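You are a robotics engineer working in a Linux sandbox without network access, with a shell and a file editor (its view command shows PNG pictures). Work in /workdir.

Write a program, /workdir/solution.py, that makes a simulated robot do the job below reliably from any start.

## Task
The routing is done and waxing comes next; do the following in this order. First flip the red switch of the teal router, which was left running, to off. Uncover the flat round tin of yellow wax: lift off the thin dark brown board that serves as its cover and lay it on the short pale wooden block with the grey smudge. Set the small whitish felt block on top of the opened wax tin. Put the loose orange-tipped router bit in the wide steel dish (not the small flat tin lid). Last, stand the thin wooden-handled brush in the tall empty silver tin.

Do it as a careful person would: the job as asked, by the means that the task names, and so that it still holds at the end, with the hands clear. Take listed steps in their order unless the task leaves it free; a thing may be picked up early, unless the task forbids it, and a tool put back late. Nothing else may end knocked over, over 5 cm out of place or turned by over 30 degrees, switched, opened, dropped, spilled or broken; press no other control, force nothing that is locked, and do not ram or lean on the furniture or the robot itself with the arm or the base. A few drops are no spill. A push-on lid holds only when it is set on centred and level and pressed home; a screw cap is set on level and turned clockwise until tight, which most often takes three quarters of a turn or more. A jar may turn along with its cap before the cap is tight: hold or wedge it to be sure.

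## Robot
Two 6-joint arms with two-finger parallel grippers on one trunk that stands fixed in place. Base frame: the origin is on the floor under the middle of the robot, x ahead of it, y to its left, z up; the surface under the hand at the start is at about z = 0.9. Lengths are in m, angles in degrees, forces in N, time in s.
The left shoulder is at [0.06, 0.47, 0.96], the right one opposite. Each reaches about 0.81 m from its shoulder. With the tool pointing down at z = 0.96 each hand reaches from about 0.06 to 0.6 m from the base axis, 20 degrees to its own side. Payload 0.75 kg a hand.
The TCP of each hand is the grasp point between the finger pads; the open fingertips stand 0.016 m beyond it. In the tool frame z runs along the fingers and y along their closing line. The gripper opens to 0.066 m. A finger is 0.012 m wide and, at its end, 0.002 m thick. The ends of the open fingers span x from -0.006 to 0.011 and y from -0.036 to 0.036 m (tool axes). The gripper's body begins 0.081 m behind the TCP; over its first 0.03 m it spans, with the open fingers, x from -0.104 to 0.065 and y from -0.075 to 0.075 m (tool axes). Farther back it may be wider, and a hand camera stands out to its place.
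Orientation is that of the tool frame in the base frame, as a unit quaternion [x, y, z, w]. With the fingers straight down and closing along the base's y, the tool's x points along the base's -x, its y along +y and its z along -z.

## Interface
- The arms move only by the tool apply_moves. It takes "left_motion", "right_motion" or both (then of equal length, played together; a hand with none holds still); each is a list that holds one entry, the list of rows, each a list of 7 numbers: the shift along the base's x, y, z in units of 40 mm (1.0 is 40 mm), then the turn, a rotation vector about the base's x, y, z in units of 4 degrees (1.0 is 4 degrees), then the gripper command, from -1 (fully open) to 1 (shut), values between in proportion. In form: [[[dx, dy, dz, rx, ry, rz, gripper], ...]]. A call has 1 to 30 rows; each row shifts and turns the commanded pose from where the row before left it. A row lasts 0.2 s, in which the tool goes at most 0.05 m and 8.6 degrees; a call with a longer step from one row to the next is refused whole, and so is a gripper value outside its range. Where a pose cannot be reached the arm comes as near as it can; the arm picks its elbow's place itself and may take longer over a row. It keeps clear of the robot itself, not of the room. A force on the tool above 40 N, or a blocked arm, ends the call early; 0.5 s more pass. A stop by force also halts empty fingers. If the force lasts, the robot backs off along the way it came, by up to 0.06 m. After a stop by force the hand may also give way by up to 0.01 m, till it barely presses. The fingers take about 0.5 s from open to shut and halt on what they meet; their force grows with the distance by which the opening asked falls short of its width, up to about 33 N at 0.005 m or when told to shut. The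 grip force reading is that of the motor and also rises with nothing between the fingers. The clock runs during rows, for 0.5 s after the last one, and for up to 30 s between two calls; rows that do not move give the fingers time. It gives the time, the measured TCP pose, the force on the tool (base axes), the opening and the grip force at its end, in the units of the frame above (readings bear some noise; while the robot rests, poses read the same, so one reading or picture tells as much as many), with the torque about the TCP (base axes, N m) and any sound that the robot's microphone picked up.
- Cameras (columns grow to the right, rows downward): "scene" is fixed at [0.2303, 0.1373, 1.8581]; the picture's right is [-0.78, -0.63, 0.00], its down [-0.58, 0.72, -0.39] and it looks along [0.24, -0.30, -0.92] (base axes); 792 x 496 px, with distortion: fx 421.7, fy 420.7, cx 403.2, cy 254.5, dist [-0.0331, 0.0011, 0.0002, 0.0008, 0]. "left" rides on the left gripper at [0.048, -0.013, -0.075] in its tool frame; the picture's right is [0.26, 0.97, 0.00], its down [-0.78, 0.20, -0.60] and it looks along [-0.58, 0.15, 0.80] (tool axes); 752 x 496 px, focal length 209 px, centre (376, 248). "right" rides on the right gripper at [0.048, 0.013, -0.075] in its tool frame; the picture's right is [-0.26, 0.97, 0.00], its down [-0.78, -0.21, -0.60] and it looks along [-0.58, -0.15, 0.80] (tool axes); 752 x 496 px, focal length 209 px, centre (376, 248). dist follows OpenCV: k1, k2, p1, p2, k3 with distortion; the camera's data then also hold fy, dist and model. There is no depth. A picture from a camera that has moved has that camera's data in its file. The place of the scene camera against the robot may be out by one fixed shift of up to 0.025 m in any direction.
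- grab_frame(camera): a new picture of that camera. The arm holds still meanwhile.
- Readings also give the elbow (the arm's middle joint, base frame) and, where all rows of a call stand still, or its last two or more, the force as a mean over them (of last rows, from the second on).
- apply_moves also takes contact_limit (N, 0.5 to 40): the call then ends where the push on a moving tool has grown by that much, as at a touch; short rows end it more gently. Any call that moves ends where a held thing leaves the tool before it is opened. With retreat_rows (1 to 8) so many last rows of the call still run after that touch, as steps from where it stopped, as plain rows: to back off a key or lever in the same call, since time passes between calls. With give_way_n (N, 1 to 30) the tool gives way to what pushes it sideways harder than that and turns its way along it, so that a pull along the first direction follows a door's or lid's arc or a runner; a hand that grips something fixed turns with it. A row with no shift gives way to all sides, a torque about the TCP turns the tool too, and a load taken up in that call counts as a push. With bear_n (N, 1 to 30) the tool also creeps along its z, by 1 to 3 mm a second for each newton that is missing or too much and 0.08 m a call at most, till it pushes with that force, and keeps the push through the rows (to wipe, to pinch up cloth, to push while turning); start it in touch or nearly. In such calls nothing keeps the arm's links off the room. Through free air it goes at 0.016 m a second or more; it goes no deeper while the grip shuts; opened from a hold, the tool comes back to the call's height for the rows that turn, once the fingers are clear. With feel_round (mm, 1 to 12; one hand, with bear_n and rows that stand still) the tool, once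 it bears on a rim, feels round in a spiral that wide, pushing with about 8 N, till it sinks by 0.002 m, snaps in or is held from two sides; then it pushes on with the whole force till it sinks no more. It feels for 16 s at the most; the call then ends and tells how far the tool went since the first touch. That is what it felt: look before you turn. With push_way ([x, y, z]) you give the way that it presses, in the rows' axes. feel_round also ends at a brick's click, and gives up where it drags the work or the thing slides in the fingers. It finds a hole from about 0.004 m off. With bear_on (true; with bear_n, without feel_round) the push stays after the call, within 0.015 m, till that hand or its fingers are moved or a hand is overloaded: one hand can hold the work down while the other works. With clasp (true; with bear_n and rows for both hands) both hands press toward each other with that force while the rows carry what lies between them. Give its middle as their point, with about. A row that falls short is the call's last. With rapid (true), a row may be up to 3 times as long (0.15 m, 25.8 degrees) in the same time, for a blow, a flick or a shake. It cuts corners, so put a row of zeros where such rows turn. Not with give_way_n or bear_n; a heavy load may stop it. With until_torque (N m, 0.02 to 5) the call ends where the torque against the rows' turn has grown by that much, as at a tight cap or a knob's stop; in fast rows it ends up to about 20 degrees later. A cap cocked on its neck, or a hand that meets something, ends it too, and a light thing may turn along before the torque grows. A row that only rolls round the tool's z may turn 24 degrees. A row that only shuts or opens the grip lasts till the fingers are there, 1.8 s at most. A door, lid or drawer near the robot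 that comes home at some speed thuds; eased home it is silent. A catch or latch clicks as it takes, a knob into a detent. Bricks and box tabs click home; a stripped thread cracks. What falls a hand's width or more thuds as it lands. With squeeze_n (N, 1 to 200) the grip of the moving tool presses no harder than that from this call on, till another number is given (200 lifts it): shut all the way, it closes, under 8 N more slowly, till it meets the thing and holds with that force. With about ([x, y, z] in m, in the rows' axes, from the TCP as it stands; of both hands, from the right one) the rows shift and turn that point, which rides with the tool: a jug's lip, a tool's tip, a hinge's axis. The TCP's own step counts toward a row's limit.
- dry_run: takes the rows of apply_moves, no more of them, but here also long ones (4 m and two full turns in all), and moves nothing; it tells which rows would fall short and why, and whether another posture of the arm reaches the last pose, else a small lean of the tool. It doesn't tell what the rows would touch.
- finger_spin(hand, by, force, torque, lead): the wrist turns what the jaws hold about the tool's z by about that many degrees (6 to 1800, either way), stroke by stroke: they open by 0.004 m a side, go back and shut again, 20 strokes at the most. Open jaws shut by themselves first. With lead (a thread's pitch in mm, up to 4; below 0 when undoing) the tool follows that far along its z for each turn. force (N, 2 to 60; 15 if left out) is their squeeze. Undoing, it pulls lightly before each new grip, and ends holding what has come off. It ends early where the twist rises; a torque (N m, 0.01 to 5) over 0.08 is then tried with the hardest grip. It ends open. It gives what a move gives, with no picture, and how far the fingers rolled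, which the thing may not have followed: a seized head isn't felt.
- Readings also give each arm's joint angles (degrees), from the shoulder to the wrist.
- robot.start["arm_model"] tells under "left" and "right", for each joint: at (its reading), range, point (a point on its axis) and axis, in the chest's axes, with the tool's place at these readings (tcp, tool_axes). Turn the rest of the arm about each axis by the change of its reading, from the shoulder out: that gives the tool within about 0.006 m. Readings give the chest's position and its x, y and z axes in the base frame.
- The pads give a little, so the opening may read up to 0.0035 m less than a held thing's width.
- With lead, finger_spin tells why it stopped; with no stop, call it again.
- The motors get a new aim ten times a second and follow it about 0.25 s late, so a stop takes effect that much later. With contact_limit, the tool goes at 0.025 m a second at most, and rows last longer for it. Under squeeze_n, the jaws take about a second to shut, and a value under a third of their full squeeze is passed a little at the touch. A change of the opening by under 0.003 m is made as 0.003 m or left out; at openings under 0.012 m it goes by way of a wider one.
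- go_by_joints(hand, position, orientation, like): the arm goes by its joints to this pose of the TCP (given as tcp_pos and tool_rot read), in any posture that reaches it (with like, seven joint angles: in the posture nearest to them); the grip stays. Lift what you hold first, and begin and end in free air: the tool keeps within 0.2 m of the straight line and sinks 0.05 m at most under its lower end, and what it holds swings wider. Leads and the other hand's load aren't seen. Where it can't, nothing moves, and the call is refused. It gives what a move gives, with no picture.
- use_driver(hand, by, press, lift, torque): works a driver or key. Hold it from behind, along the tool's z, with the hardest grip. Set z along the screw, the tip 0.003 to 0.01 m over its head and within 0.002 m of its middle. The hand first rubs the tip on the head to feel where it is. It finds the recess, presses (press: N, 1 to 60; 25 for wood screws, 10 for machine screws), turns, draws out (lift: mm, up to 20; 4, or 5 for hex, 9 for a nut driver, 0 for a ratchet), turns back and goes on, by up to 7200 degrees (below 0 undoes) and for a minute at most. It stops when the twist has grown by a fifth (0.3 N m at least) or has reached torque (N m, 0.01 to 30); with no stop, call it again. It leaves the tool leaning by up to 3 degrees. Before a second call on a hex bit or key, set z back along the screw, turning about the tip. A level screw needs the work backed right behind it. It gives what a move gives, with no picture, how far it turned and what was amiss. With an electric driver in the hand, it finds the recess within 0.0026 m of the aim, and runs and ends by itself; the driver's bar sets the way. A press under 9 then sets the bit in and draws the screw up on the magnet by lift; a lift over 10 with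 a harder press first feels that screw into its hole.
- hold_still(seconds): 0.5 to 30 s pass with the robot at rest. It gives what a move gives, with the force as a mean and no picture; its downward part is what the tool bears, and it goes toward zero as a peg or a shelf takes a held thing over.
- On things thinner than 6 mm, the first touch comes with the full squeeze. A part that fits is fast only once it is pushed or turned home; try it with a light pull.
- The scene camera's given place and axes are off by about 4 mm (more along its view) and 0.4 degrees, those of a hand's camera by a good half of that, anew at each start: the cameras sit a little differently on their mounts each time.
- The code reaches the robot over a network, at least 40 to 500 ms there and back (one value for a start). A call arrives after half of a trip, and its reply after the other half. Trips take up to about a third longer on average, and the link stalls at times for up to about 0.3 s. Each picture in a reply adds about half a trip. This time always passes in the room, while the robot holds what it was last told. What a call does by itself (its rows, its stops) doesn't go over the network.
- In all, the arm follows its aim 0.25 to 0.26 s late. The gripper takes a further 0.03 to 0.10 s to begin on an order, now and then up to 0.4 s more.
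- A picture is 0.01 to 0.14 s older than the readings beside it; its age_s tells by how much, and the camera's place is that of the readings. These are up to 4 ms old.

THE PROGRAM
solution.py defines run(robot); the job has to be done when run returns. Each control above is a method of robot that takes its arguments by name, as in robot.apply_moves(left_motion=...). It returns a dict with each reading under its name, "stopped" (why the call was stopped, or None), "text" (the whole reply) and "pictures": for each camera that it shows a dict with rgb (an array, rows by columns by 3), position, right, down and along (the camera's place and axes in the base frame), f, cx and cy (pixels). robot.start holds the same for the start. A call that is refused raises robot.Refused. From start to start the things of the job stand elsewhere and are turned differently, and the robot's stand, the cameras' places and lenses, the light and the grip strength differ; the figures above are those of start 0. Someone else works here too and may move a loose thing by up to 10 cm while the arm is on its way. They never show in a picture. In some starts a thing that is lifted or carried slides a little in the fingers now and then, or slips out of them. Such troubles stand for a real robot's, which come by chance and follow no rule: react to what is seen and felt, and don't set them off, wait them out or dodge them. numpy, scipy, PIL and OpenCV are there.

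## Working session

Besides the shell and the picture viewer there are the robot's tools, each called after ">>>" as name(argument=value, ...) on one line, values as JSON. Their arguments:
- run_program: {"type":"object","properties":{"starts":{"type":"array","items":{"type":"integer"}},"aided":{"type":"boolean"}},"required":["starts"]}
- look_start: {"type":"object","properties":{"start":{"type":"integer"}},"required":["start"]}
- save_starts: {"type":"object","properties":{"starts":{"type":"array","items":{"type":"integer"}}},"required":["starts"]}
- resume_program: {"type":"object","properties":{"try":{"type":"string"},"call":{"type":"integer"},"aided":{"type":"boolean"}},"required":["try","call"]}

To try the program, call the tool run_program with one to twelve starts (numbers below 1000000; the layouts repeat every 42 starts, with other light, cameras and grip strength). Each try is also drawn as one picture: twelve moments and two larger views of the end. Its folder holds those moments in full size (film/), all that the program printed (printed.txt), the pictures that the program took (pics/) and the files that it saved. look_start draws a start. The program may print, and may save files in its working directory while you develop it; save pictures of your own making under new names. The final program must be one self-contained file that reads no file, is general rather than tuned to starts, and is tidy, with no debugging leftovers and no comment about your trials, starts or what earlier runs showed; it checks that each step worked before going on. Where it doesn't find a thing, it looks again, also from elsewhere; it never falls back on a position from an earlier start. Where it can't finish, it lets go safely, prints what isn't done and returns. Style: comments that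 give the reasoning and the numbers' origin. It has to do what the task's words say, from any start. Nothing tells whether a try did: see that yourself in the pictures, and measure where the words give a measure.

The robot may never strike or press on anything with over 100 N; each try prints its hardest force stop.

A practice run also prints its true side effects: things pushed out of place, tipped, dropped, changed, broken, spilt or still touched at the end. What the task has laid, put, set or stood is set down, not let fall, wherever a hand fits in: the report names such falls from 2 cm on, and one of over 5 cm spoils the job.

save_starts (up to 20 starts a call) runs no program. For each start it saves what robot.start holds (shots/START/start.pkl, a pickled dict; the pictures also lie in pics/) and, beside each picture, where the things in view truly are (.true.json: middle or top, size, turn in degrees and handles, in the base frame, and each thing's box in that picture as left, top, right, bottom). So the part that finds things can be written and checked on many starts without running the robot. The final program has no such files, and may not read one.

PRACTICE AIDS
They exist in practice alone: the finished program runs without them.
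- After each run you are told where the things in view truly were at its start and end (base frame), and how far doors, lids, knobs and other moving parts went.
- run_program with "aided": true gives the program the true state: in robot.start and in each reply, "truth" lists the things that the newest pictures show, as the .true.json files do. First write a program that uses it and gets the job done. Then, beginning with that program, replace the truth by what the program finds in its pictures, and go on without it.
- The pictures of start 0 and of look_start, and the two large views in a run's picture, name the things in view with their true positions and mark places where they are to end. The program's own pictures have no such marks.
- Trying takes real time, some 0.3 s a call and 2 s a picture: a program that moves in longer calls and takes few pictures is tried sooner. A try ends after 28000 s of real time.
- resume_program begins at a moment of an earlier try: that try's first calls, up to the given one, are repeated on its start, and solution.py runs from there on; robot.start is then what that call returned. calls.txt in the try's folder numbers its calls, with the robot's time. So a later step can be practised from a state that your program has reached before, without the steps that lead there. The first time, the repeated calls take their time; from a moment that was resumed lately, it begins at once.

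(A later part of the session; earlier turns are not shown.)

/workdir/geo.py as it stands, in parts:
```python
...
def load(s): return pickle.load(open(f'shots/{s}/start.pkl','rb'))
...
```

```bash
cd /workdir; cat > kin.py <<'E'
import numpy as np
from scipy.spatial.transform import Rotation as Rot
def rz(a): c,s=np.cos(a),np.sin(a); return np.array([[c,-s,0],[s,c,0],[0,0,1.]])
def ry(a): c,s=np.cos(a),np.sin(a); return np.array([[c,0,s],[0,1.,0],[-s,0,c]])
L1,L2,L3,OFF=0.30585,0.3,0.1998,np.radians(11.227)
def sh(hand): return np.array([0.06,0.47 if hand=='left' else -0.47,0.96])
def fk(hand,q):
    "q: 6 joint angles rad"
    s=-1 if hand=='left' else 1
    A=rz(s*q[0]); e=sh(hand)+A@ry(q[1]+OFF)[:,2]*L1
    B=A@ry(q[1]+q[2]); w=e+B[:,2]*L2
    R=B@rz(s*q[3])@ry(q[4])@rz(s*q[5])
    return w+R[:,2]*L3,R
def ik(hand,p,R):
    s=-1 if hand=='left' else 1
    w=p-R[:,2]*L3-sh(hand); d=np.linalg.norm(w)
    if d>L1+L2-0.002: return None
    az=np.arctan2(w[1],w[0]); pol=np.arctan2(np.hypot(w[0],w[1]),w[2])
    a=np.arccos((L1**2+d*d-L2**2)/(2*L1*d)); b=np.arccos((L2**2+d*d-L1**2)/(2*L2*d))
    q2=pol-a-OFF; q3=pol+b-q2
    M=(rz(az)@ry(pol+b)).T@R
    q5=np.arccos(np.clip(M[2,2],-1,1)); q4=np.arctan2(M[1,2],M[0,2]); q6=np.arctan2(M[2,1],-M[2,0])
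    return np.array([s*az,q2,q3,s*q4,q5,s*q6])
def q6(j): return np.radians([j[i] for i in(0,1,3,4,5,6)])
def tool(az,tilt,roll=0):
    "fingers lean by tilt from straight down towards azimuth az; roll about own z"
    return rz(np.radians(az))@ry(np.radians(180-tilt))@rz(np.radians(roll))
if __name__=='__main__':
    from geo import load
    for s in range(0,40,5):
        d=load(s)
        for h in('left','right'):
            q=q6(d['arm_model'][h]['at']); p,R=fk(h,q)
            print(s,h,np.round((p-d[h+'_tcp_pos'])*1e3,1),np.round(np.degrees(Rot.from_matrix(R.T@Rot.from_quat(d[h+'_tool_rot']).as_matrix()).magnitude()),2),np.abs(ik(h,p,R)-q).max().round(6),d['chest position'],d['arm_model'][h]['range'][5])
E
python3 kin.py
cat > explore_head.py <<'E'
import pickle,time
class Ex:
    def __init__(s,robot):
        s.r=robot; s.last=robot.start; s.log=[('start',robot.start,None)]
        s.cmd={h:[np.array(robot.start[h+'_tcp_pos']),Rot.from_quat(robot.start[h+'_tool_rot']).as_matrix()] for h in('left','right')}
        s.g={'left':-1,'right':-1}
    def rows(s,h,p,R,n):
        p0,R0=s.cmd[h]; rv=np.degrees(Rot.from_matrix(R@R0.T).as_rotvec())
        return [[*((p-p0)/n/0.04),*(rv/n/4),s.g[h]] for _ in range(n)]
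    def go(s,tag,v=0.03,w=6,still=2,kw={},**goal):
        n=1
        for h,(p,R) in goal.items():
            p0,R0=s.cmd[h]
            n=max(n,int(np.ceil(np.linalg.norm(np.array(p)-p0)/v)),int(np.ceil(np.degrees(Rot.from_matrix(R@R0.T).magnitude())/w)))
        a={h+'_motion':[[[float(x) for x in r] for r in s.rows(h,np.array(p),R,n)]+[[0,0,0,0,0,0,s.g[h]]]*still] for h,(p,R) in goal.items()}
        t=time.time(); r=s.r.apply_moves(**a,**kw); s.last=r
        for h,(p,R) in goal.items():
            s.cmd[h]=[np.array(p,float),R]
            print(tag,h,'n',n,'t',r['t'],'real %.1f'%(time.time()-t),'err',np.round((np.array(r[h+'_tcp_pos'])-p)*1e3,1),np.round(np.degrees(Rot.from_matrix(Rot.from_quat(r[h+'_tool_rot']).as_matrix()@R.T).as_rotvec()),1),'F',r[h+'_contact_force'],'q',r[h+'_joint angles'],r['stopped'],list(r.get('pictures',{})))
        s.log.append((tag,r,{h:[x.copy() for x in s.cmd[h]] for h in s.cmd})); return r
    def pic(s,tag,cam):
        r=s.r.grab_frame(camera=cam); s.log.append((tag,r,None)); return r
    def save(s): pickle.dump(s.log,open('log.pkl','wb'))
E
cat > ex1.py <<'E'
def run(robot):
    e=Ex(robot)
    r=e.go('zero',right=e.cmd['right']); print(r['text']); print(r.keys())
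    r=e.go('zero',right=e.cmd['right'])
    r=e.go('zero',right=e.cmd['right'])
    e.go('park',left=([0.3,0.47,1.17],tool(0,0)),right=([0.3,-0.47,1.17],tool(0,0)))
    r=e.pic('scene','scene'); print(r['text']); print(r.keys())
    e.go('a',right=([0.36,-0.25,1.15],tool(30,30)));e.pic('a','right')
    e.go('b',right=([0.40,-0.12,1.10],tool(40,45)));e.pic('b','right')
    e.go('c',right=([0.44,-0.09,1.07],tool(30,60)));e.pic('c','right')
    e.go('d',right=([0.44,-0.05,1.06],tool(10,60)));e.pic('d','right');e.pic('d','scene')
    e.g['right']=1
    e.go('e',still=5,right=([0.46,-0.05,1.06],tool(10,60)));e.pic('e','right')
    e.go('f',right=([0.40,-0.2,1.12],tool(30,45)));e.pic('f','right')
    e.go('g',right=([0.54,-0.24,1.08],tool(40,60)));e.pic('g','right')
    e.go('h',right=([0.3,-0.47,1.17],tool(0,0)))
    e.go('i',left=([0.46,0.14,1.05],tool(-40,10,40)));e.pic('i','left')
    e.go('j',left=([0.46,0.14,1.0],tool(-40,10,-130+90)));e.pic('j','left')
    e.go('k',left=([0.6,0.2,1.0],tool(-25,40,0)));e.pic('k','left')
    e.go('l',left=([0.48,0.1,1.02],tool(-45,40,0)));e.pic('l','left')
    print(robot.dry_run(left_motion=[[[10,0,0,0,0,0,-1]]])['text'])
    e.save()
E
(sed '/^if __name__/,$d' kin.py; cat explore_head.py ex1.py) > solution.py
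```

```text
0 left [-0.2  0.1  0.1] 0.11 0.0 [-0.0001, -0.0, 0.96] [-105.0, 126.0]
0 right [-0.1 -0.  -0. ] 0.07 0.0 [-0.0001, -0.0, 0.96] [-105.0, 126.0]
5 left [-0.2  0.2 -0.2] 0.05 0.0 [0.0, 0.0, 0.96] [-105.0, 126.0]
5 right [ 0. -0.  0.] 0.13 0.0 [0.0, 0.0, 0.96] [-105.0, 126.0]
10 left [-0.2  0.  -0.1] 0.12 0.0 [-0.0001, -0.0, 0.9602] [-105.0, 126.0]
10 right [-0.   0.  -0.1] 0.14 0.0 [-0.0001, -0.0, 0.9602] [-105.0, 126.0]
15 left [-0.  -0.2 -0.1] 0.1 0.0 [0.0, -0.0002, 0.96] [-105.0, 126.0]
15 right [-0.1 -0.2  0.1] 0.09 0.0 [0.0, -0.0002, 0.96] [-105.0, 126.0]
20 left [0.1 0.  0. ] 0.04 0.0 [0.0, 0.0002, 0.96] [-105.0, 126.0]
20 right [-0.2  0.   0. ] 0.05 0.0 [0.0, 0.0002, 0.96] [-105.0, 126.0]
25 left [-0.3 -0.  -0.1] 0.06 0.0 [0.0001, -0.0, 0.9599] [-105.0, 126.0]
25 right [-0.1 -0.2 -0.1] 0.06 0.0 [0.0001, -0.0, 0.9599] [-105.0, 126.0]
30 left [-0.1 -0.1  0.1] 0.09 0.0 [-0.0002, -0.0, 0.96] [-105.0, 126.0]
30 right [-0.2  0.  -0.1] 0.18 0.0 [-0.0002, -0.0, 0.96] [-105.0, 126.0]
35 left [-0.2  0.1 -0.1] 0.07 0.0 [-0.0001, 0.0, 0.9599] [-105.0, 126.0]
35 right [ 0.1 -0.   0.1] 0.1 0.0 [-0.0001, 0.0, 0.9599] [-105.0, 126.0]
```

>>> run_program(starts=[0], aided=true)

```text
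start 0: the program ran to its end; ended at 40 s after 30 calls; force stops 0; side effects: none; picture: runs/003_start0/film.png
truly, at the start (base frame, m): router switch middle [0.504, -0.05, 1.04], turned to 24.0 degrees (shut -24.0, open 24.0); walnut scrap middle [0.46, 0.14, 0.936], turned -90.0 degrees; maple offcut middle [0.661, 0.181, 0.91], turned -21.0 degrees; hard felt block middle [0.534, 0.04, 0.91], turned -141.0 degrees; open wax tin middle [0.46, 0.14, 0.915], turned -90.0 degrees; widest router bit middle [0.365, -0.176, 0.93], turned -23.0 degrees; steel parts dish middle [0.428, -0.304, 0.921], turned -176.0 degrees; glue brush middle [0.52, -0.188, 0.904], turned 176.0 degrees; brush tin middle [0.727, -0.248, 0.942], turned -32.0 degrees; blue-banded battery middle [0.55, -0.05, 1.099], turned -90.0 degrees; plunge router middle [0.55, -0.05, 1.005], turned -90.0 degrees; router base middle [0.549, -0.051, 0.912], slid to -0.0 (shut 0.0, open 0.014)
truly, at the end (base frame, m): router switch middle [0.504, -0.05, 1.04], turned to 24.0 degrees (shut -24.0, open 24.0); walnut scrap middle [0.46, 0.14, 0.936], turned -90.0 degrees; maple offcut middle [0.661, 0.181, 0.91], turned -21.0 degrees; hard felt block middle [0.534, 0.04, 0.91], turned -141.0 degrees; open wax tin middle [0.46, 0.14, 0.915], turned -90.0 degrees; widest router bit middle [0.365, -0.176, 0.93], turned -23.0 degrees; steel parts dish middle [0.428, -0.304, 0.921], turned -176.0 degrees; glue brush middle [0.52, -0.188, 0.904], turned 176.0 degrees; brush tin middle [0.727, -0.248, 0.942], turned -32.0 degrees; plunge router middle [0.55, -0.05, 1.005], turned -90.0 degrees; router bit middle [0.55, -0.05, 0.936], turned to 159353.2 degrees (shut 0.0, open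 360.0); router base middle [0.549, -0.051, 0.912], slid to -0.0 (shut 0.0, open 0.014); blue-banded battery middle [0.55, -0.05, 1.099], turned -90.0 degrees; sanding block middle [0.77, 0.05, 0.915], turned -10.0 degrees; brass bench dog middle [0.635, 0.372, 0.911], turned -90.0 degrees; glue dish middle [0.77, -0.08, 0.915], turned -90.0 degrees
truly, parts that move: router switch turns from -24 (shut) to 24 (open) degrees: 24 at the start, 24 to 24 on the way, 24 at the end; router base slides from 0 (shut) to 14 (open) mm: -0 at the start, -0 to -0 on the way, -0 at the end; glue-specked bar clamp trigger turns from 0 (shut) to 20 (open) degrees: -0 at the start, -0 to -0 on the way, -0 at the end; glue-specked bar clamp release lever turns from 0 (shut) to 10 (open) degrees: -0 at the start, -0 to -0 on the way, -0 at the end; glue-specked bar clamp bar slides from 0 (shut) to 198 (open) mm: 115.9 at the start, 115.9 to 115.9 on the way, 115.9 at the end; router bit turns from 0 (shut) to 360 (open) degrees: 66991.5 at the start, 66991.5 to 159353 on the way, 159353 at the end
s z of", 'chest position', 'chest axes', 'truth', 'pictures'])
zero right n 1 t 2.4 real 1.6 err [ 0.2 -0.1  0. ] [-0.1 -0.1  0. ] F [-0.4, -1.7, -1.3] q [49.3, 4.5, 0.0, 62.3, -0.2, 113.7, 49.2] None []
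zero right n 1 t 3.7 real 1.5 err [ 0.1 -0.1  0.1] [-0.1 -0.1  0. ] F [0.4, -1.0, -2.4] q [49.3, 4.5, 0.0, 62.3, -0.2, 113.7, 49.2] None []
park left n 13 t 7.3 real 4.5 err [2.4 2.8 4.1] [-1.   0.2  0.3] F [10.9, -0.8, 9.7] q [-1.5, -17.9, 0.0, 86.4, 1.1, 111.9, -0.9] None []
park right n 13 t 7.3 real 4.5 err [ 3.6 -1.4 -0.3] [ 0.6  0.6 -0.1] F [12.1, 0.7, 9.2] q [-0.9, -17.8, 0.0, 87.2, 0.7, 111.3, -0.5] None []
taken
dict_keys(['stopped', 'text', 'taken', 'truth', 'pictures'])
a right n 8 t 10.1 real 3.6 err [-2.4 -2.1  4.4] [ 0.9 -0.   0. ] F [0.5, 0.0, 6.2] q [38.0, -16.0, 0.0, 94.0, -3.5, 71.8, 8.3] None []
b right n 5 t 12.3 real 3.3 err [-1.4 -3.9  3.1] [0.5 0.1 0.3] F [0.8, 0.3, 6.4] q [47.6, -3.0, 0.0, 96.6, -7.3, 41.6, 10.9] None []
c right n 4 t 14.3 real 3.1 err [-0.9 -3.2  2.6] [ 0.6 -0.2  0.4] F [-0.1, -0.2, 6.0] q [51.4, 4.0, 0.0, 102.2, -51.3, 23.3, 59.9] None []
d right n 4 t 16.4 real 3.0 err [-2.9 -3.8 -3.3] [-0.2 -0.   0.6] F [-6.1, -15.0, -3.9] q [61.7, 17.2, 0.0, 86.7, -62.2, 49.7, 82.5] None []
e right n 1 t 18.5 real 2.8 err [-4.3 -3.4 -3.3] [-0.2  0.1  0.5] F [-10.6, -14.2, -2.6] q [59.6, 19.1, 0.0, 83.8, -60.8, 48.5, 79.8] None []
f right n 6 t 20.9 real 3.9 err [-0.3  3.1 -6.5] [-0.1  0.8  0.4] F [10.5, 11.2, 4.2] q [42.6, -11.4, 0.0, 103.1, -11.7, 45.3, 17.2] None []
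g right n 6 t 23.4 real 3.0 err [-5.8 -1.1 -3.8] [0.4 0.8 0.8] F [-15.0, -3.6, -2.8] q [18.5, 2.8, 0.0, 102.6, 50.5, 25.7, -58.6] None []
h right n 12 t 27.0 real 4.7 err [ 1.2 -1.7 -3.5] [0.7 1.1 0.2] F [1.0, 0.5, -10.0] q [-1.0, -18.1, 0.0, 88.1, 0.7, 111.2, -0.9] None []
i left n 14 t 30.8 real 5.5 err [-3.2  5.3  1.2] [-0.   1.6  0. ] F [-19.5, 17.6, -11.1] q [38.8, 26.2, 0.0, 55.1, 1.1, 89.9, -41.0] None []
j left n 14 t 34.8 real 5.8 err [ -1.1   3.4 -13.5] [0.8 1.4 0.1] F [19.6, -15.4, 5.1] q [39.2, 26.5, 0.0, 67.0, 0.3, 78.1, 39.2] None []
k left n 7 t 37.4 real 3.3 err [-2.4  2.2 -5.5] [-0.1  1.1 -0.3] F [11.9, -6.7, 5.4] q [26.6, 24.9, 0.0, 76.1, -0.6, 39.9, 1.7] None []
l left n 6 t 39.9 real 2.8 err [  1.3   2.8 -16.1] [ 0.3  1.9 -0.2] F [15.6, -13.3, 1.0] q [39.6, 16.8, 0.0, 86.6, 6.8, 38.7, -9.1] None []
left hand would fall short: row 1 (row 1: the arm is stretched; short by 0.232 m and 0.0 degrees; no clear posture reaches the last pose from here)
```

```bash
cd /workdir; ls runs/003_start0 runs/003_start0/*/ | head -80; head -c 2500 runs/003_start0/printed.txt; cat runs/003_start0/calls.txt | head -8
```

```text
runs/003_start0:
calls.txt
film
film.png
log.pkl
pics
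printed.txt
solution.py

runs/003_start0/film/:
00_0s.png
01_7s.png
02_7s.png
03_7s.png
04_12s.png
05_17s.png
06_17s.png
07_23s.png
08_31s.png
09_37s.png
10_37s.png
11_40s.png

runs/003_start0/pics/:
000_left.json
000_left.png
000_right.json
000_right.png
000_scene.json
000_scene.png
006_scene.json
006_scene.png
008_right.json
008_right.png
010_right.json
010_right.png
013_right.json
013_right.png
015_right.json
015_right.png
016_scene.json
016_scene.png
018_right.json
018_right.png
020_right.json
020_right.png
023_right.json
023_right.png
027_left.json
027_left.png
029_left.json
029_left.png
032_left.json
032_left.png
034_left.json
034_left.png
zero right n 1 t 1.2 real 1.5 err [ 0.2 -0.1  0. ] [ 0.  -0.1  0. ] F [0.1, -1.1, -2.6] q [49.3, 4.5, 0.0, 62.3, -0.2, 113.7, 49.2] None []
t: 1.2
left_tcp_pos: [0.2795, 0.0845, 1.1709]
left_tool_rot: [0.001, 1.0, -0.012, 0.008]
left_contact_force: [5.8, -12.2, 12.9]
left_mean force: [0.28, -0.31, 0.15]
left_wrist_torque: [-0.17, -0.05, -0.01]
left_opening: 0.0659
left_grip_force: 0.0
left_joint angles: [60.4, 27.8, 0.0, 26.9, -0.1, 123.6, 60.2]
left_elbow: [0.1549, 0.3021, 1.1969]
right_tcp_pos: [0.2931, -0.1995, 1.1723]
right_tool_rot: [0.0, 1.0, -0.004, -0.002]
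right_contact_force: [0.1, -1.1, -2.6]
right_mean force: [-0.24, -1.89, -2.22]
right_wrist_torque: [0.12, -0.05, 0.07]
right_opening: 0.0659
right_grip_force: 0.0
right_joint angles: [49.3, 4.5, 0.0, 62.3, -0.2, 113.7, 49.2]
right_elbow: [0.114, -0.407, 1.254]
right joints allow a turn about the tool's z of: [120.0, -220.0]
chest position: [-0.0001, -0.0, 0.96]
chest axes: [[1.0, 0.0, 0.0], [0.0, 1.0, 0.0], [0.0, 0.0, 1.0]]
dict_keys(['stopped', 'text', 't', 'left_tcp_pos', 'left_tool_rot', 'left_contact_force', 'left_mean force', 'left_wrist_torque', 'left_opening', 'left_grip_force', 'left_joint angles', 'left_elbow', 'right_tcp_pos', 'right_tool_rot', 'right_contact_force', 'right_mean force', 'right_wrist_torque', 'right_opening', 'right_grip_force', 'right_joint angles', 'right_elbow', "right joints allow a turn about the tool's z of", 'chest position', 'chest axes', 'truth', 'pictures'])
zero right n 1 t 2.4 real 1.6 err [ 0.2 -0.1  0. ] [-0.1 -0.1  0. ] F [-0.4, -1.7, -1.3] q [49.3, 4.5, 0.0, 62.3, -0.2, 113.7, 49.2] None []
zero right n 1 t 3.7 real 1.5 err [ 0.1 -0.1  0.1] [-0.1 -0.1  0. ] F [0.4, -1.0, -2.4] q [49.3, 4.5, 0.0, 62.3, -0.2, 113.7, 49.2] None []
park left n 13 t 7.3 real 4.5 err [2.4 2.8 4.1] [-1.   0.2  0.3] F [10.9, -0.8, 9.7] q [-1.5, -17.9, 0.0, 86.4, 1.1, 111.9, -0.9] None []
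park right n 13 t 7.3 real 4.5 err [ 3.6 -1.4 -0.3] [ 0.6  0.6 -0.1] F [12.1, 0.7, 9.2] q [-0.9, -17.8, 0.0, 87.2, 0.7, 111.3, -0.5] None []
taken
dict_keys(['stopped', 'text', 'taken', 'truth', 'pictures'])
a right n 8 t 10.1 real 3.6 err [-2.4 -2.1  4.4] [ 0.9 -0.   0. ] F [0.5, 0.0, 6.2] q [38.0, -16.0, 0.0, 94.0, -3.5, 71.8, 8.3] None []
b right n 5 t 12.3 real 3.3 err [-1.4 -3.9  3.1] [0.5 0.1 0.3] F [0.8, 0.3, 6.4] q [47.6, -3.0, 0.0, 96.6, -7.3, 41.6, 10.9] None []
c right n 4 t 14.3 real 3.1 err [-0.9 -3.2  2.6] [ 0.6 -0.2  0.4] F [-0.1, -0.2, 6.0] q [51.4, 4.0, 0.0, 102.2, -51.3, 23.3, 51 1.2 s apply_moves
2 2.4 s apply_moves
3 3.7 s apply_moves
4 7.3 s apply_moves
5 7.4 s grab_frame
6 10.1 s apply_moves
7 10.2 s grab_frame
8 12.3 s apply_moves
```

View /workdir/runs/003_start0/film.png

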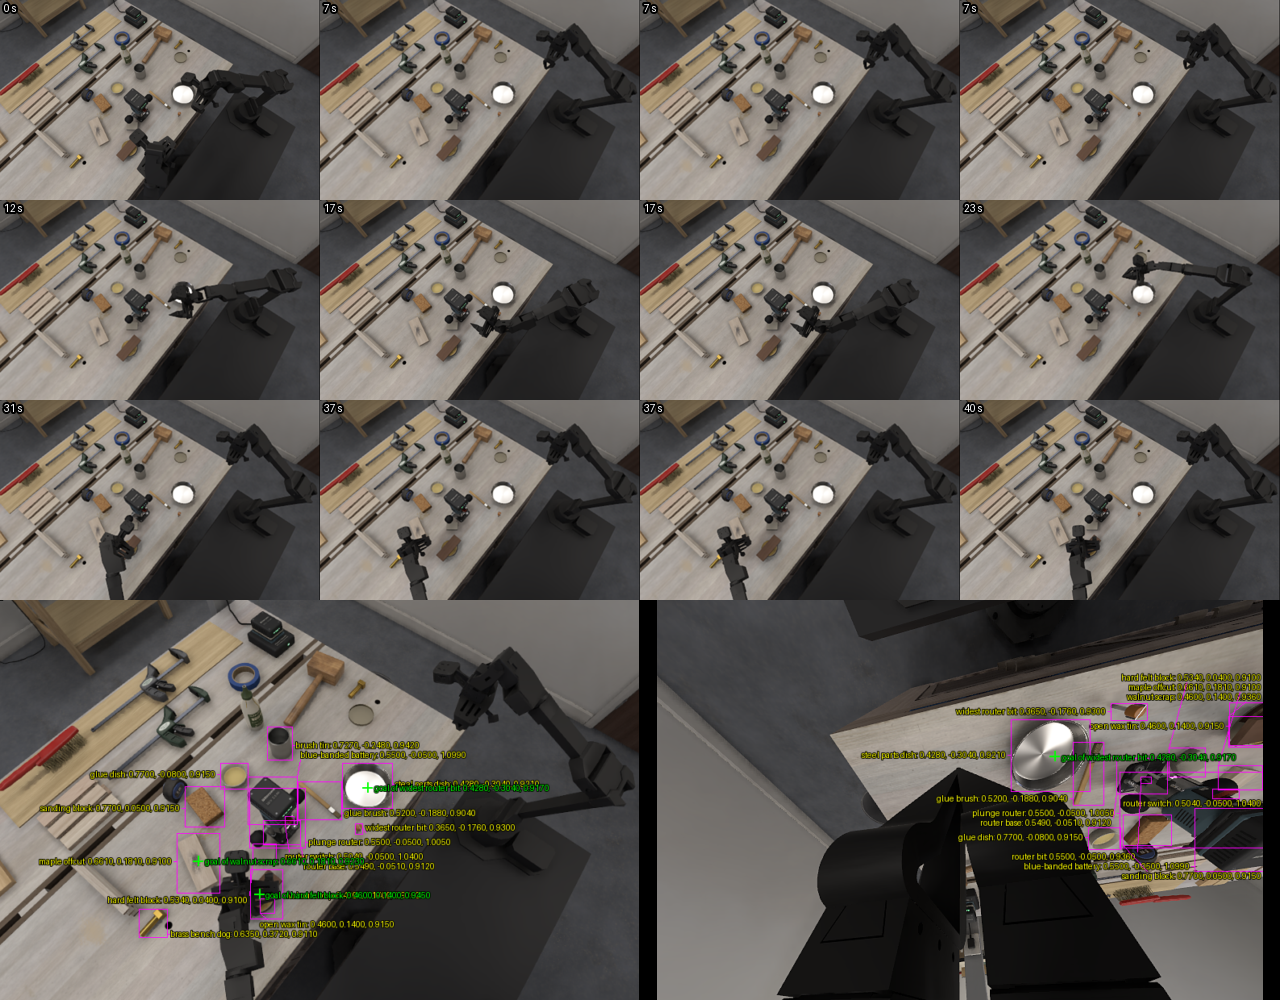

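```bash
cd /workdir; cat > grid.py <<'E'
import cv2,sys,numpy as np
out=sys.argv[1]; n=int(sys.argv[2]); sc=float(sys.argv[3]); ims=[]
for f in sys.argv[4:]:
    im=cv2.imread(f); im=cv2.copyMakeBorder(im,0,max(0,496-im.shape[0]),0,max(0,792-im.shape[1]),0)[:496,:792]
    im=cv2.resize(im,None,fx=sc,fy=sc,interpolation=cv2.INTER_AREA); cv2.putText(im,f.split('/')[-1][:-4],(5,20),0,0.6,(0,255,0),2); ims.append(im)
while len(ims)%n: ims.append(ims[0]*0)
cv2.imwrite(out,np.vstack([np.hstack(ims[i:i+n]) for i in range(0,len(ims),n)]))
E
P=runs/003_start0/pics; python3 grid.py v/g1.png 2 1 $P/010_right.png $P/013_right.png $P/015_right.png $P/018_right.png $P/023_right.png $P/016_scene.png;  python3 grid.py v/g2.png 2 1 $P/027_left.png $P/029_left.png $P/032_left.png $P/034_left.png
```

```text
(no output)
```

View /workdir/v/g1.png

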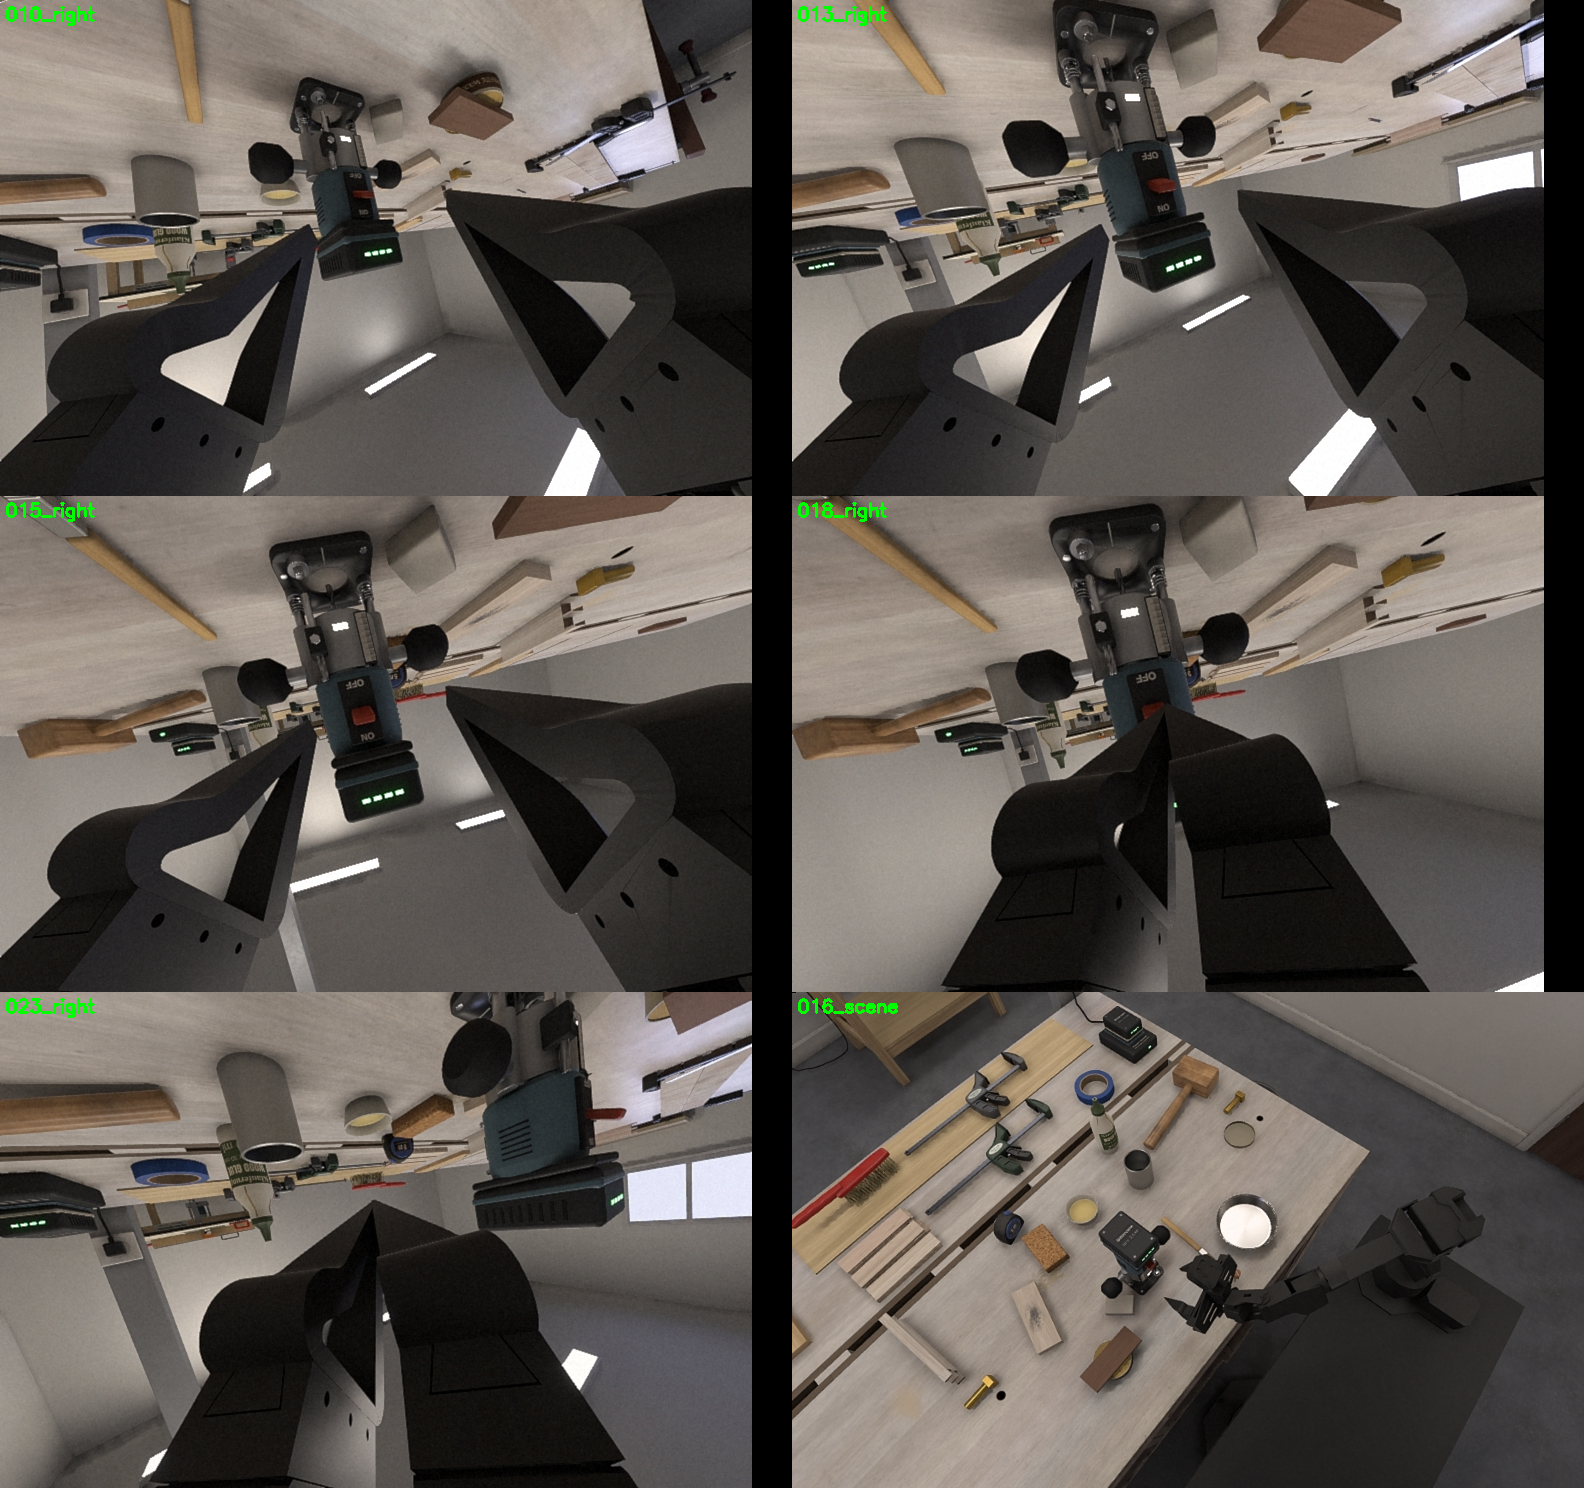

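View /workdir/v/g2.png

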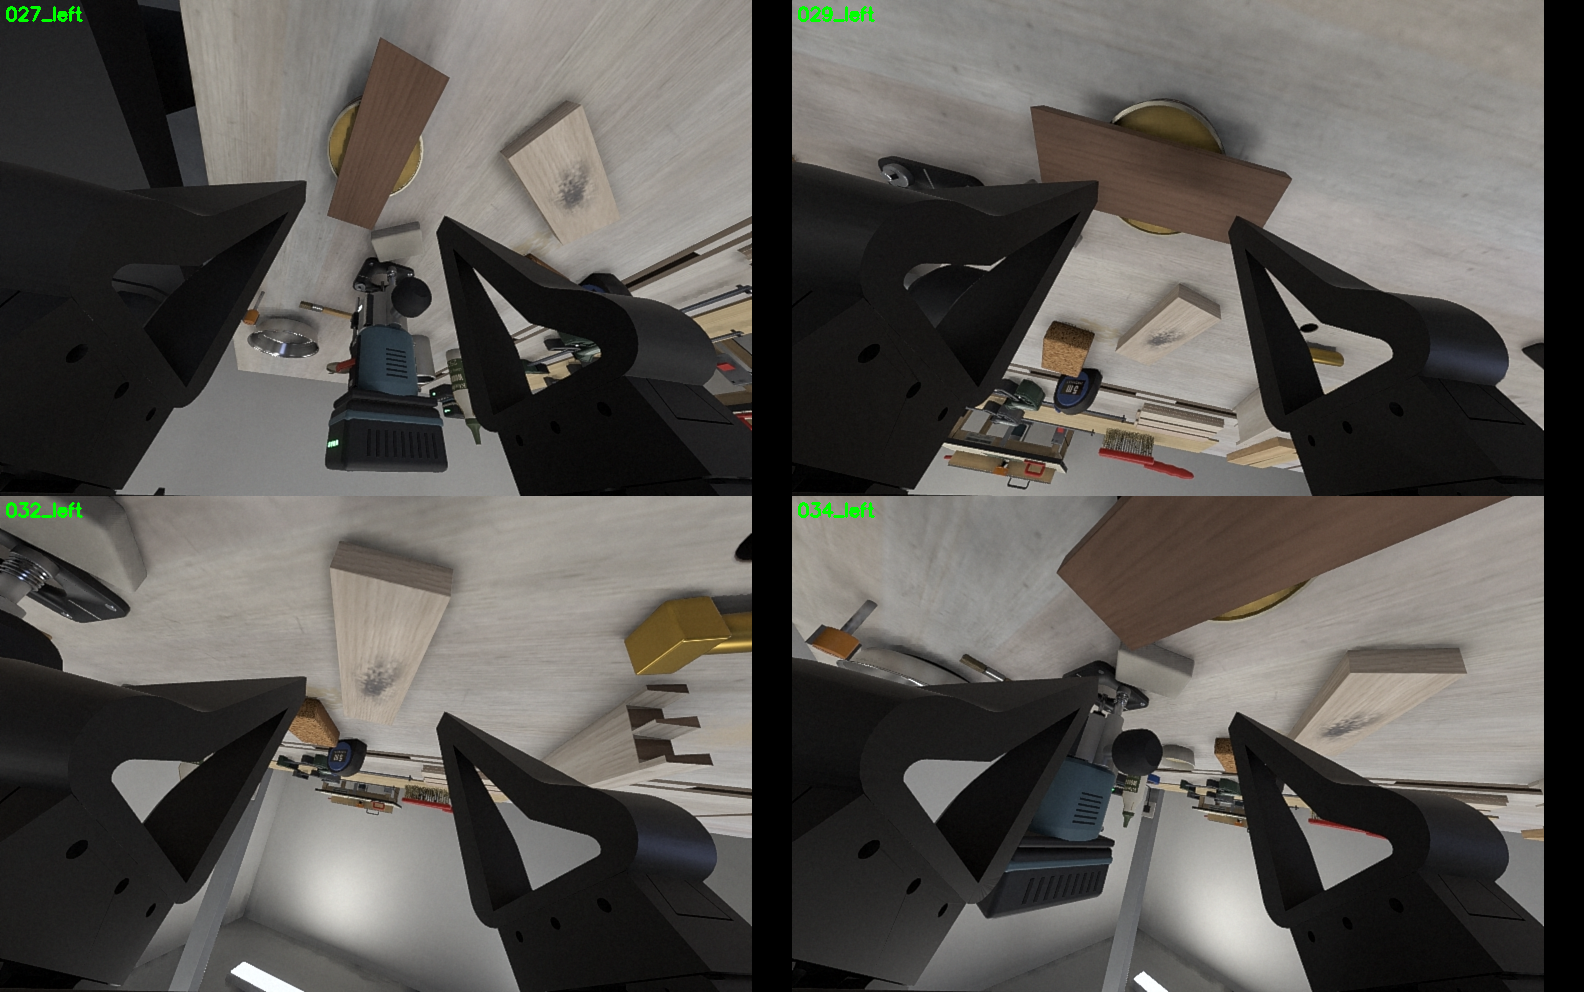

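```bash
cd /workdir; cat > ex2.py <<'E'
def run(robot):
    e=Ex(robot)
    e.go('park',left=([0.3,0.47,1.2],tool(0,0)),right=([0.3,-0.47,1.2],tool(0,0)))
    e.pic('scene','scene')
    # gripper outlines from above
    e.go('o0',right=([0.45,-0.2,1.3],tool(40,60)))
    for roll in (0,90,-90):
        e.go('o',right=([0.52,-0.03,1.36],tool(45,90,roll)));e.pic('o%d'%roll,'scene');e.pic('o%d'%roll,'right')
    e.g['right']=1
    e.go('o',still=4,right=([0.52,-0.03,1.36],tool(45,90,0)));e.pic('oc','scene');e.pic('oc','right')
    for g in (0.5,0,-0.5,-1):
        e.g['right']=g; r=e.go('g',still=4,right=e.cmd['right']); print(g,r['right_opening'],r['right_grip_force']); e.pic('g','right')
    e.go('o0',right=([0.45,-0.2,1.2],tool(40,40)))
    # friction: small steps up and down, to and fro
    p=np.array([0.45,-0.2,1.1]); R=tool(35,20)
    e.go('f',right=(p,R))
    for ax in (2,0,1):
        for d in (-4,-4,-4,-4,4,4,4,4,4,4,-4,-4):
            p=p.copy(); p[ax]+=d/1000
            r=e.go('f%d'%ax,still=0,right=(p,R)); print('   ',np.round(np.degrees(q6(r['right_joint angles'])-ik('right',p,R)),2))
    r=robot.hold_still(seconds=5); print(np.array(r['right_tcp_pos'])-p,r['right_mean force'])
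    e.save()
E
(sed '/^if __name__/,$d' kin.py; cat explore_head.py ex2.py) > solution.py
```

```text
(no output)
```

>>> run_program(starts=[13], aided=true)

```text
start 13: the program crashed; ended at 16 s after 10 calls; force stops 0; side effects: none; picture: runs/004_start13/film.png
truly, at the start (base frame, m): router switch middle [0.504, 0.1, 1.04], turned to 24.0 degrees (shut -24.0, open 24.0); walnut scrap middle [0.46, 0.29, 0.936], turned -90.0 degrees; maple offcut middle [0.599, 0.209, 0.91], turned -27.0 degrees; hard felt block middle [0.329, 0.108, 0.91], turned 104.0 degrees; open wax tin middle [0.46, 0.29, 0.915], turned -90.0 degrees; widest router bit middle [0.556, -0.041, 0.93], turned -9.0 degrees; steel parts dish middle [0.406, -0.188, 0.921], turned 123.0 degrees; glue brush middle [0.527, 0.04, 0.904], turned -173.0 degrees; brush tin middle [0.579, -0.105, 0.942], turned -175.0 degrees; blue-banded battery middle [0.55, 0.1, 1.099], turned -90.0 degrees; plunge router middle [0.55, 0.1, 1.005], turned -90.0 degrees; router base middle [0.549, 0.099, 0.912], slid to -0.0 (shut 0.0, open 0.014); wax tin lid middle [0.609, -0.375, 0.904], turned -90.0 degrees
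truly, at the end (base frame, m): router switch middle [0.504, 0.1, 1.04], turned to 24.0 degrees (shut -24.0, open 24.0); walnut scrap middle [0.46, 0.29, 0.936], turned -90.0 degrees; maple offcut middle [0.599, 0.209, 0.91], turned -27.0 degrees; hard felt block middle [0.329, 0.108, 0.91], turned 104.0 degrees; open wax tin middle [0.46, 0.29, 0.915], turned -90.0 degrees; widest router bit middle [0.556, -0.041, 0.93], turned -9.0 degrees; steel parts dish middle [0.406, -0.188, 0.921], turned 123.0 degrees; glue brush middle [0.527, 0.04, 0.904], turned -173.0 degrees; brush tin middle [0.579, -0.105, 0.942], turned -175.0 degrees; blue-banded battery middle [0.55, 0.1, 1.099], turned -90.0 degrees; plunge router middle [0.55, 0.1, 1.005], turned -90.0 degrees; glue-specked bar clamp trigger middle [0.379, 0.692, 0.917], turned to -0.0 degrees (shut 0.0, open 20.0); glue-specked bar clamp release lever middle [0.388, 0.729, 0.917], turned to -0.0 degrees (shut 0.0, open 10.0); glue-specked bar clamp middle [0.366, 0.736, 0.917], turned -95.0 degrees; steel rule middle [0.46, 0.757, 0.921], turned -148.0 degrees; glue-specked bar clamp bar middle [0.5, 0.746, 0.917], slid to 0.1159 (shut 0.0, open 0.198)
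truly, parts that move: router switch turns from -24 (shut) to 24 (open) degrees: 24 at the start, 24 to 24 on the way, 24 at the end; router base slides from 0 (shut) to 14 (open) mm: -0 at the start, -0 to -0 on the way, -0 at the end; glue-specked bar clamp trigger turns from 0 (shut) to 20 (open) degrees: -0 at the start, -0 to -0 on the way, -0 at the end; glue-specked bar clamp release lever turns from 0 (shut) to 10 (open) degrees: -0 at the start, -0 to -0 on the way, -0 at the end; glue-specked bar clamp bar slides from 0 (shut) to 198 (open) mm: 115.9 at the start, 115.9 to 115.9 on the way, 115.9 at the end
park left n 10 t 3.1 real 4.7 err [ 4.2  0.3 -0.9] [-0.6  0.6  0.2] F [12.7, -1.7, 9.7] q [-0.5, -15.4, 0.0, 78.9, 0.7, 117.1, -0.1] None []
park right n 10 t 3.1 real 4.7 err [-1.9  0.  -1.5] [-0.2 -0.5 -0.2] F [-10.0, 0.1, -14.3] q [0.1, -17.1, 0.0, 80.6, -0.2, 116.2, 0.2] None []
o0 right n 12 t 7.2 real 5.4 err [-2.7 -1.  -6.4] [ 0.   0.6 -0.2] F [-10.4, -8.3, -13.1] q [31.8, -5.4, 0.0, 69.5, 8.5, 57.0, -8.5] None []
o right n 7 t 9.8 real 3.8 err [ 2.8  3.8 -8.3] [-0.6  0.5 -0.1] F [-18.5, -19.2, -17.7] q [43.3, 25.0, 0.0, 35.4, 3.2, 30.5, -2.9] None []
o right n 15 t 15.0 real 5.8 err [  4.2   4.5 -11.9] [-1.1  0.8 -0.9] F [-13.0, -12.8, -14.8] q [43.6, 25.1, 0.0, 35.8, 1.2, 30.5, 88.7] None []
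Traceback (most recent call last):
  File "solution.py", line 58, in run
    e.go('o',right=([0.52,-0.03,1.36],tool(45,90,roll)));e.pic('o%d'%roll,'scene');e.pic('o%d'%roll,'right')
    ~~~~^^^^^^^^^^^^^^^^^^^^^^^^^^^^^^^^^^^^^^^^^^^^^^^^
  File "solution.py", line 43, in go
    t=time.time(); r=s.r.apply_moves(**a,**kw); s.last=r
                     ~~~~~~~~~~~~~~~^^^^^^^^^^
Refused: the rows must be a list of 1 to 30 entries
```

```bash
cd /workdir; sed -i 's/for roll in (0,90,-90):/for roll in (0,90,0.1,-90):/' ex2.py
cat > ex3.py <<'E'
def sweep(e,robot):
    rng=np.random.default_rng(1)
    T={x['name']:np.array(x['centre']) for x in robot.start['truth']}
    rt=T['blue-banded battery']
    for h,names in (('left',['walnut scrap','maple offcut']),('right',['steel parts dish','widest router bit','glue brush'])):
        n=0
        while n<12:
            c=T[names[n%len(names)]]; v=c-sh(h); az=np.degrees(np.arctan2(v[1],v[0]))
            tilt=rng.uniform(0,35); R=tool(az+rng.uniform(-40,40),tilt,rng.uniform(-100,100))
            p=c+[*rng.uniform(-0.03,0.03,2),0]; p[2]=1.16
            p[:2]-=R[:2,2]*0.15
            q=ik(h,p,R)
            if q is None or q[4]>2.1 or q[4]<0.3 or abs(q[5])>2.5 or q[2]<0.4: continue
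            n+=1
            far=np.hypot(*(p-rt)[:2])>0.2
            r=robot.go_by_joints(hand=h,position=[float(x) for x in p],orientation=[float(x) for x in Rot.from_matrix(R).as_quat()],like=[float(x) for x in np.degrees(np.insert(q,2,0))])
            print('gbj',r['t'],np.round((np.array(r[h+'_tcp_pos'])-p)*1e3,1),r['stopped'])
            e.cmd[h]=[p,R]; e.log.append(('j',r,None)); e.pic('cal',h)
            if far:
                e.go('low',**{h:(p-[0,0,0.12],R)}); e.pic('cal',h); e.go('up',**{h:(p,R)})
        e.go('park',w=8,**{h:([0.3,sh(h)[1],1.2],tool(0,0))})
E
(sed '/^if __name__/,$d' kin.py; cat explore_head.py ex3.py; sed 's/^    e.save()/    e.save(); e.go("park",right=([0.3,-0.47,1.2],tool(0,0))); sweep(e,robot); e.save()/' ex2.py) > solution.py
```

```text
(no output)
```

>>> run_program(starts=[13], aided=true)

```text
start 13: the program ran to its end; ended at 222 s after 155 calls; force stops 0; side effects: none; picture: runs/005_start13/film.png
truly, at the start (base frame, m): router switch middle [0.504, 0.1, 1.04], turned to 24.0 degrees (shut -24.0, open 24.0); walnut scrap middle [0.46, 0.29, 0.936], turned -90.0 degrees; maple offcut middle [0.599, 0.209, 0.91], turned -27.0 degrees; hard felt block middle [0.329, 0.108, 0.91], turned 104.0 degrees; open wax tin middle [0.46, 0.29, 0.915], turned -90.0 degrees; widest router bit middle [0.556, -0.041, 0.93], turned -9.0 degrees; steel parts dish middle [0.406, -0.188, 0.921], turned 123.0 degrees; glue brush middle [0.527, 0.04, 0.904], turned -173.0 degrees; brush tin middle [0.579, -0.105, 0.942], turned -175.0 degrees; blue-banded battery middle [0.55, 0.1, 1.099], turned -90.0 degrees; plunge router middle [0.55, 0.1, 1.005], turned -90.0 degrees; router base middle [0.549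, 0.099, 0.912], slid to -0.0 (shut 0.0, open 0.014); wax tin lid middle [0.609, -0.375, 0.904], turned -90.0 degrees
truly, at the end (base frame, m): router switch middle [0.504, 0.1, 1.04], turned to 23.9 degrees (shut -24.0, open 24.0); walnut scrap middle [0.46, 0.29, 0.936], turned -90.0 degrees; maple offcut middle [0.599, 0.209, 0.91], turned -27.0 degrees; hard felt block middle [0.329, 0.108, 0.91], turned 104.0 degrees; open wax tin middle [0.46, 0.29, 0.915], turned -90.0 degrees; widest router bit middle [0.556, -0.041, 0.93], turned -9.0 degrees; steel parts dish middle [0.406, -0.188, 0.921], turned 123.0 degrees; glue brush middle [0.527, 0.04, 0.904], turned -173.0 degrees; brush tin middle [0.579, -0.105, 0.942], turned -175.0 degrees; glue-specked bar clamp trigger middle [0.379, 0.692, 0.917], turned to -0.0 degrees (shut 0.0, open 20.0); glue-specked bar clamp middle [0.366, 0.736, 0.917], turned -95.0 degrees; steel rule middle [0.46, 0.757, 0.921], turned -148.0 degrees; wax tin lid middle [0.609, -0.375, 0.904], turned -90.0 degrees; glue-specked bar clamp bar middle [0.5, 0.746, 0.917], slid to 0.1159 (shut 0.0, open 0.198); brass bench dog middle [0.635, 0.522, 0.911], turned -90.0 degrees
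truly, parts that move: router switch turns from -24 (shut) to 24 (open) degrees: 24 at the start, 23.9 to 24 on the way, 23.9 at the end; router base slides from 0 (shut) to 14 (open) mm: -0 at the start, -0 to -0 on the way, -0 at the end; glue-specked bar clamp trigger turns from 0 (shut) to 20 (open) degrees: -0 at the start, -0 to -0 on the way, -0 at the end; glue-specked bar clamp release lever turns from 0 (shut) to 10 (open) degrees: -0 at the start, -0 to -0 on the way, -0 at the end; glue-specked bar clamp bar slides from 0 (shut) to 198 (open) mm: 115.9 at the start, 115.9 to 115.9 on the way, 115.9 at the end; router bit turns from 0 (shut) to 360 (open) degrees: 382790 at the start, 382790 to 745386 on the way, 745386 at the end
 right n 4 t 160.1 real 4.0 err [  0.2  -1.9 -14.1] [-1.4  1.9 -0.2] F [16.3, 9.7, 5.5] q [33.8, 7.3, 0.0, 87.9, 1.7, 75.3, -69.8] None []
up right n 4 t 162.6 real 3.4 err [-1.8 -0.9 -5.7] [-0.6  0.6  0.3] F [-15.2, -11.0, -14.9] q [34.1, 9.5, 0.0, 60.2, 1.7, 99.3, -69.2] None []
gbj 164.0 [-0.5 -2.1 -9.4] None
low right n 4 t 166.5 real 3.9 err [  4.3   2.6 -23.2] [-1.6  2.2  0.1] F [18.0, 14.3, 5.5] q [40.2, 24.3, 0.0, 69.7, -4.7, 55.3, -32.3] None []
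up right n 4 t 169.0 real 3.1 err [ 0.5 -1.1 -7.1] [-0.5  0.7  0. ] F [-22.0, -16.5, -18.3] q [40.2, 28.0, 0.0, 37.6, -4.0, 81.8, -34.5] None []
gbj 171.3 [ 1.6 -0.3 -8.3] None
gbj 173.6 [  5.9   6.1 -14.8] None
low right n 4 t 176.0 real 2.8 err [  1.2   1.3 -17.3] [-1.5  1.7 -0.3] F [13.7, 11.0, 4.1] q [38.1, 7.1, 0.0, 88.5, 0.8, 77.1, 6.5] None []
up right n 4 t 178.5 real 3.6 err [ 0.6  1.6 -4. ] [-0.6  0.7 -0.1] F [-14.8, -10.9, -15.1] q [38.2, 9.7, 0.0, 59.2, 0.8, 102.3, 6.7] None []
gbj 180.0 [-2.5 -0.7 -8.8] None
low right n 4 t 182.5 real 3.0 err [  2.1   0.7 -23. ] [-1.5  2.1 -0.3] F [17.0, 12.6, 3.7] q [35.2, 17.2, 0.0, 80.4, 11.5, 53.5, -4.6] None []
up right n 4 t 185.0 real 2.9 err [-0.4  0.2 -9.2] [-0.6  0.8  0.2] F [-18.6, -12.0, -15.1] q [35.2, 18.4, 0.0, 53.4, 9.8, 77.5, -0.1] None []
gbj 186.6 [ 1.1 -1.3 -8.7] None
gbj 189.2 [  5.6   6.6 -13.1] None
low right n 4 t 191.7 real 3.2 err [  0.9   0.3 -11.7] [-1.3  1.5  0. ] F [12.1, 11.2, 5.6] q [39.5, 1.3, 0.0, 95.0, 3.1, 74.3, -33.4] None []
up right n 4 t 194.2 real 2.8 err [-1.9 -1.1 -3.5] [-0.5  0.5  0.2] F [-12.2, -9.4, -14.2] q [39.5, 2.6, 0.0, 68.9, 3.1, 98.0, -32.3] None []
gbj 195.9 [ 0.5 -1.7 -8.8] None
gbj 199.8 [ 1.8 -0.1 -8.2] None
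gbj 203.8 [  6.8   4.2 -15.8] None
low right n 4 t 206.3 real 3.5 err [  2.6   0.9 -15.1] [-1.2  1.7 -0.2] F [15.6, 8.3, 3.6] q [27.6, 5.5, 0.0, 92.4, 17.0, 69.1, -102.8] None []
up right n 4 t 208.8 real 3.2 err [-0.6  0.8 -5.4] [-0.4  0.5  0.1] F [-15.0, -8.3, -12.9] q [27.7, 6.1, 0.0, 66.9, 16.0, 91.7, -96.2] None []
gbj 210.6 [-0.2 -1.7 -8.9] None
low right n 4 t 213.0 real 3.4 err [  4.8   1.3 -23.9] [-1.9  2.  -0.2] F [16.6, 14.6, 4.3] q [42.4, 22.1, 0.0, 73.4, 0.9, 53.6, -42.4] None []
up right n 4 t 215.5 real 3.5 err [ 1.8  0.3 -8.3] [-0.6  0.7  0.3] F [-18.0, -16.5, -16.1] q [42.5, 24.9, 0.0, 43.0, 0.9, 79.3, -42.3] None []
gbj 216.8 [ 3.  -2.1 -8.5] None
park right n 16 t 221.8 real 7.2 err [ 5.9  1.4 -6.9] [0.  1.3 0. ] F [7.1, 2.3, 3.1] q [0.3, -15.2, 0.0, 80.0, 0.0, 116.5, 0.3] None []
```

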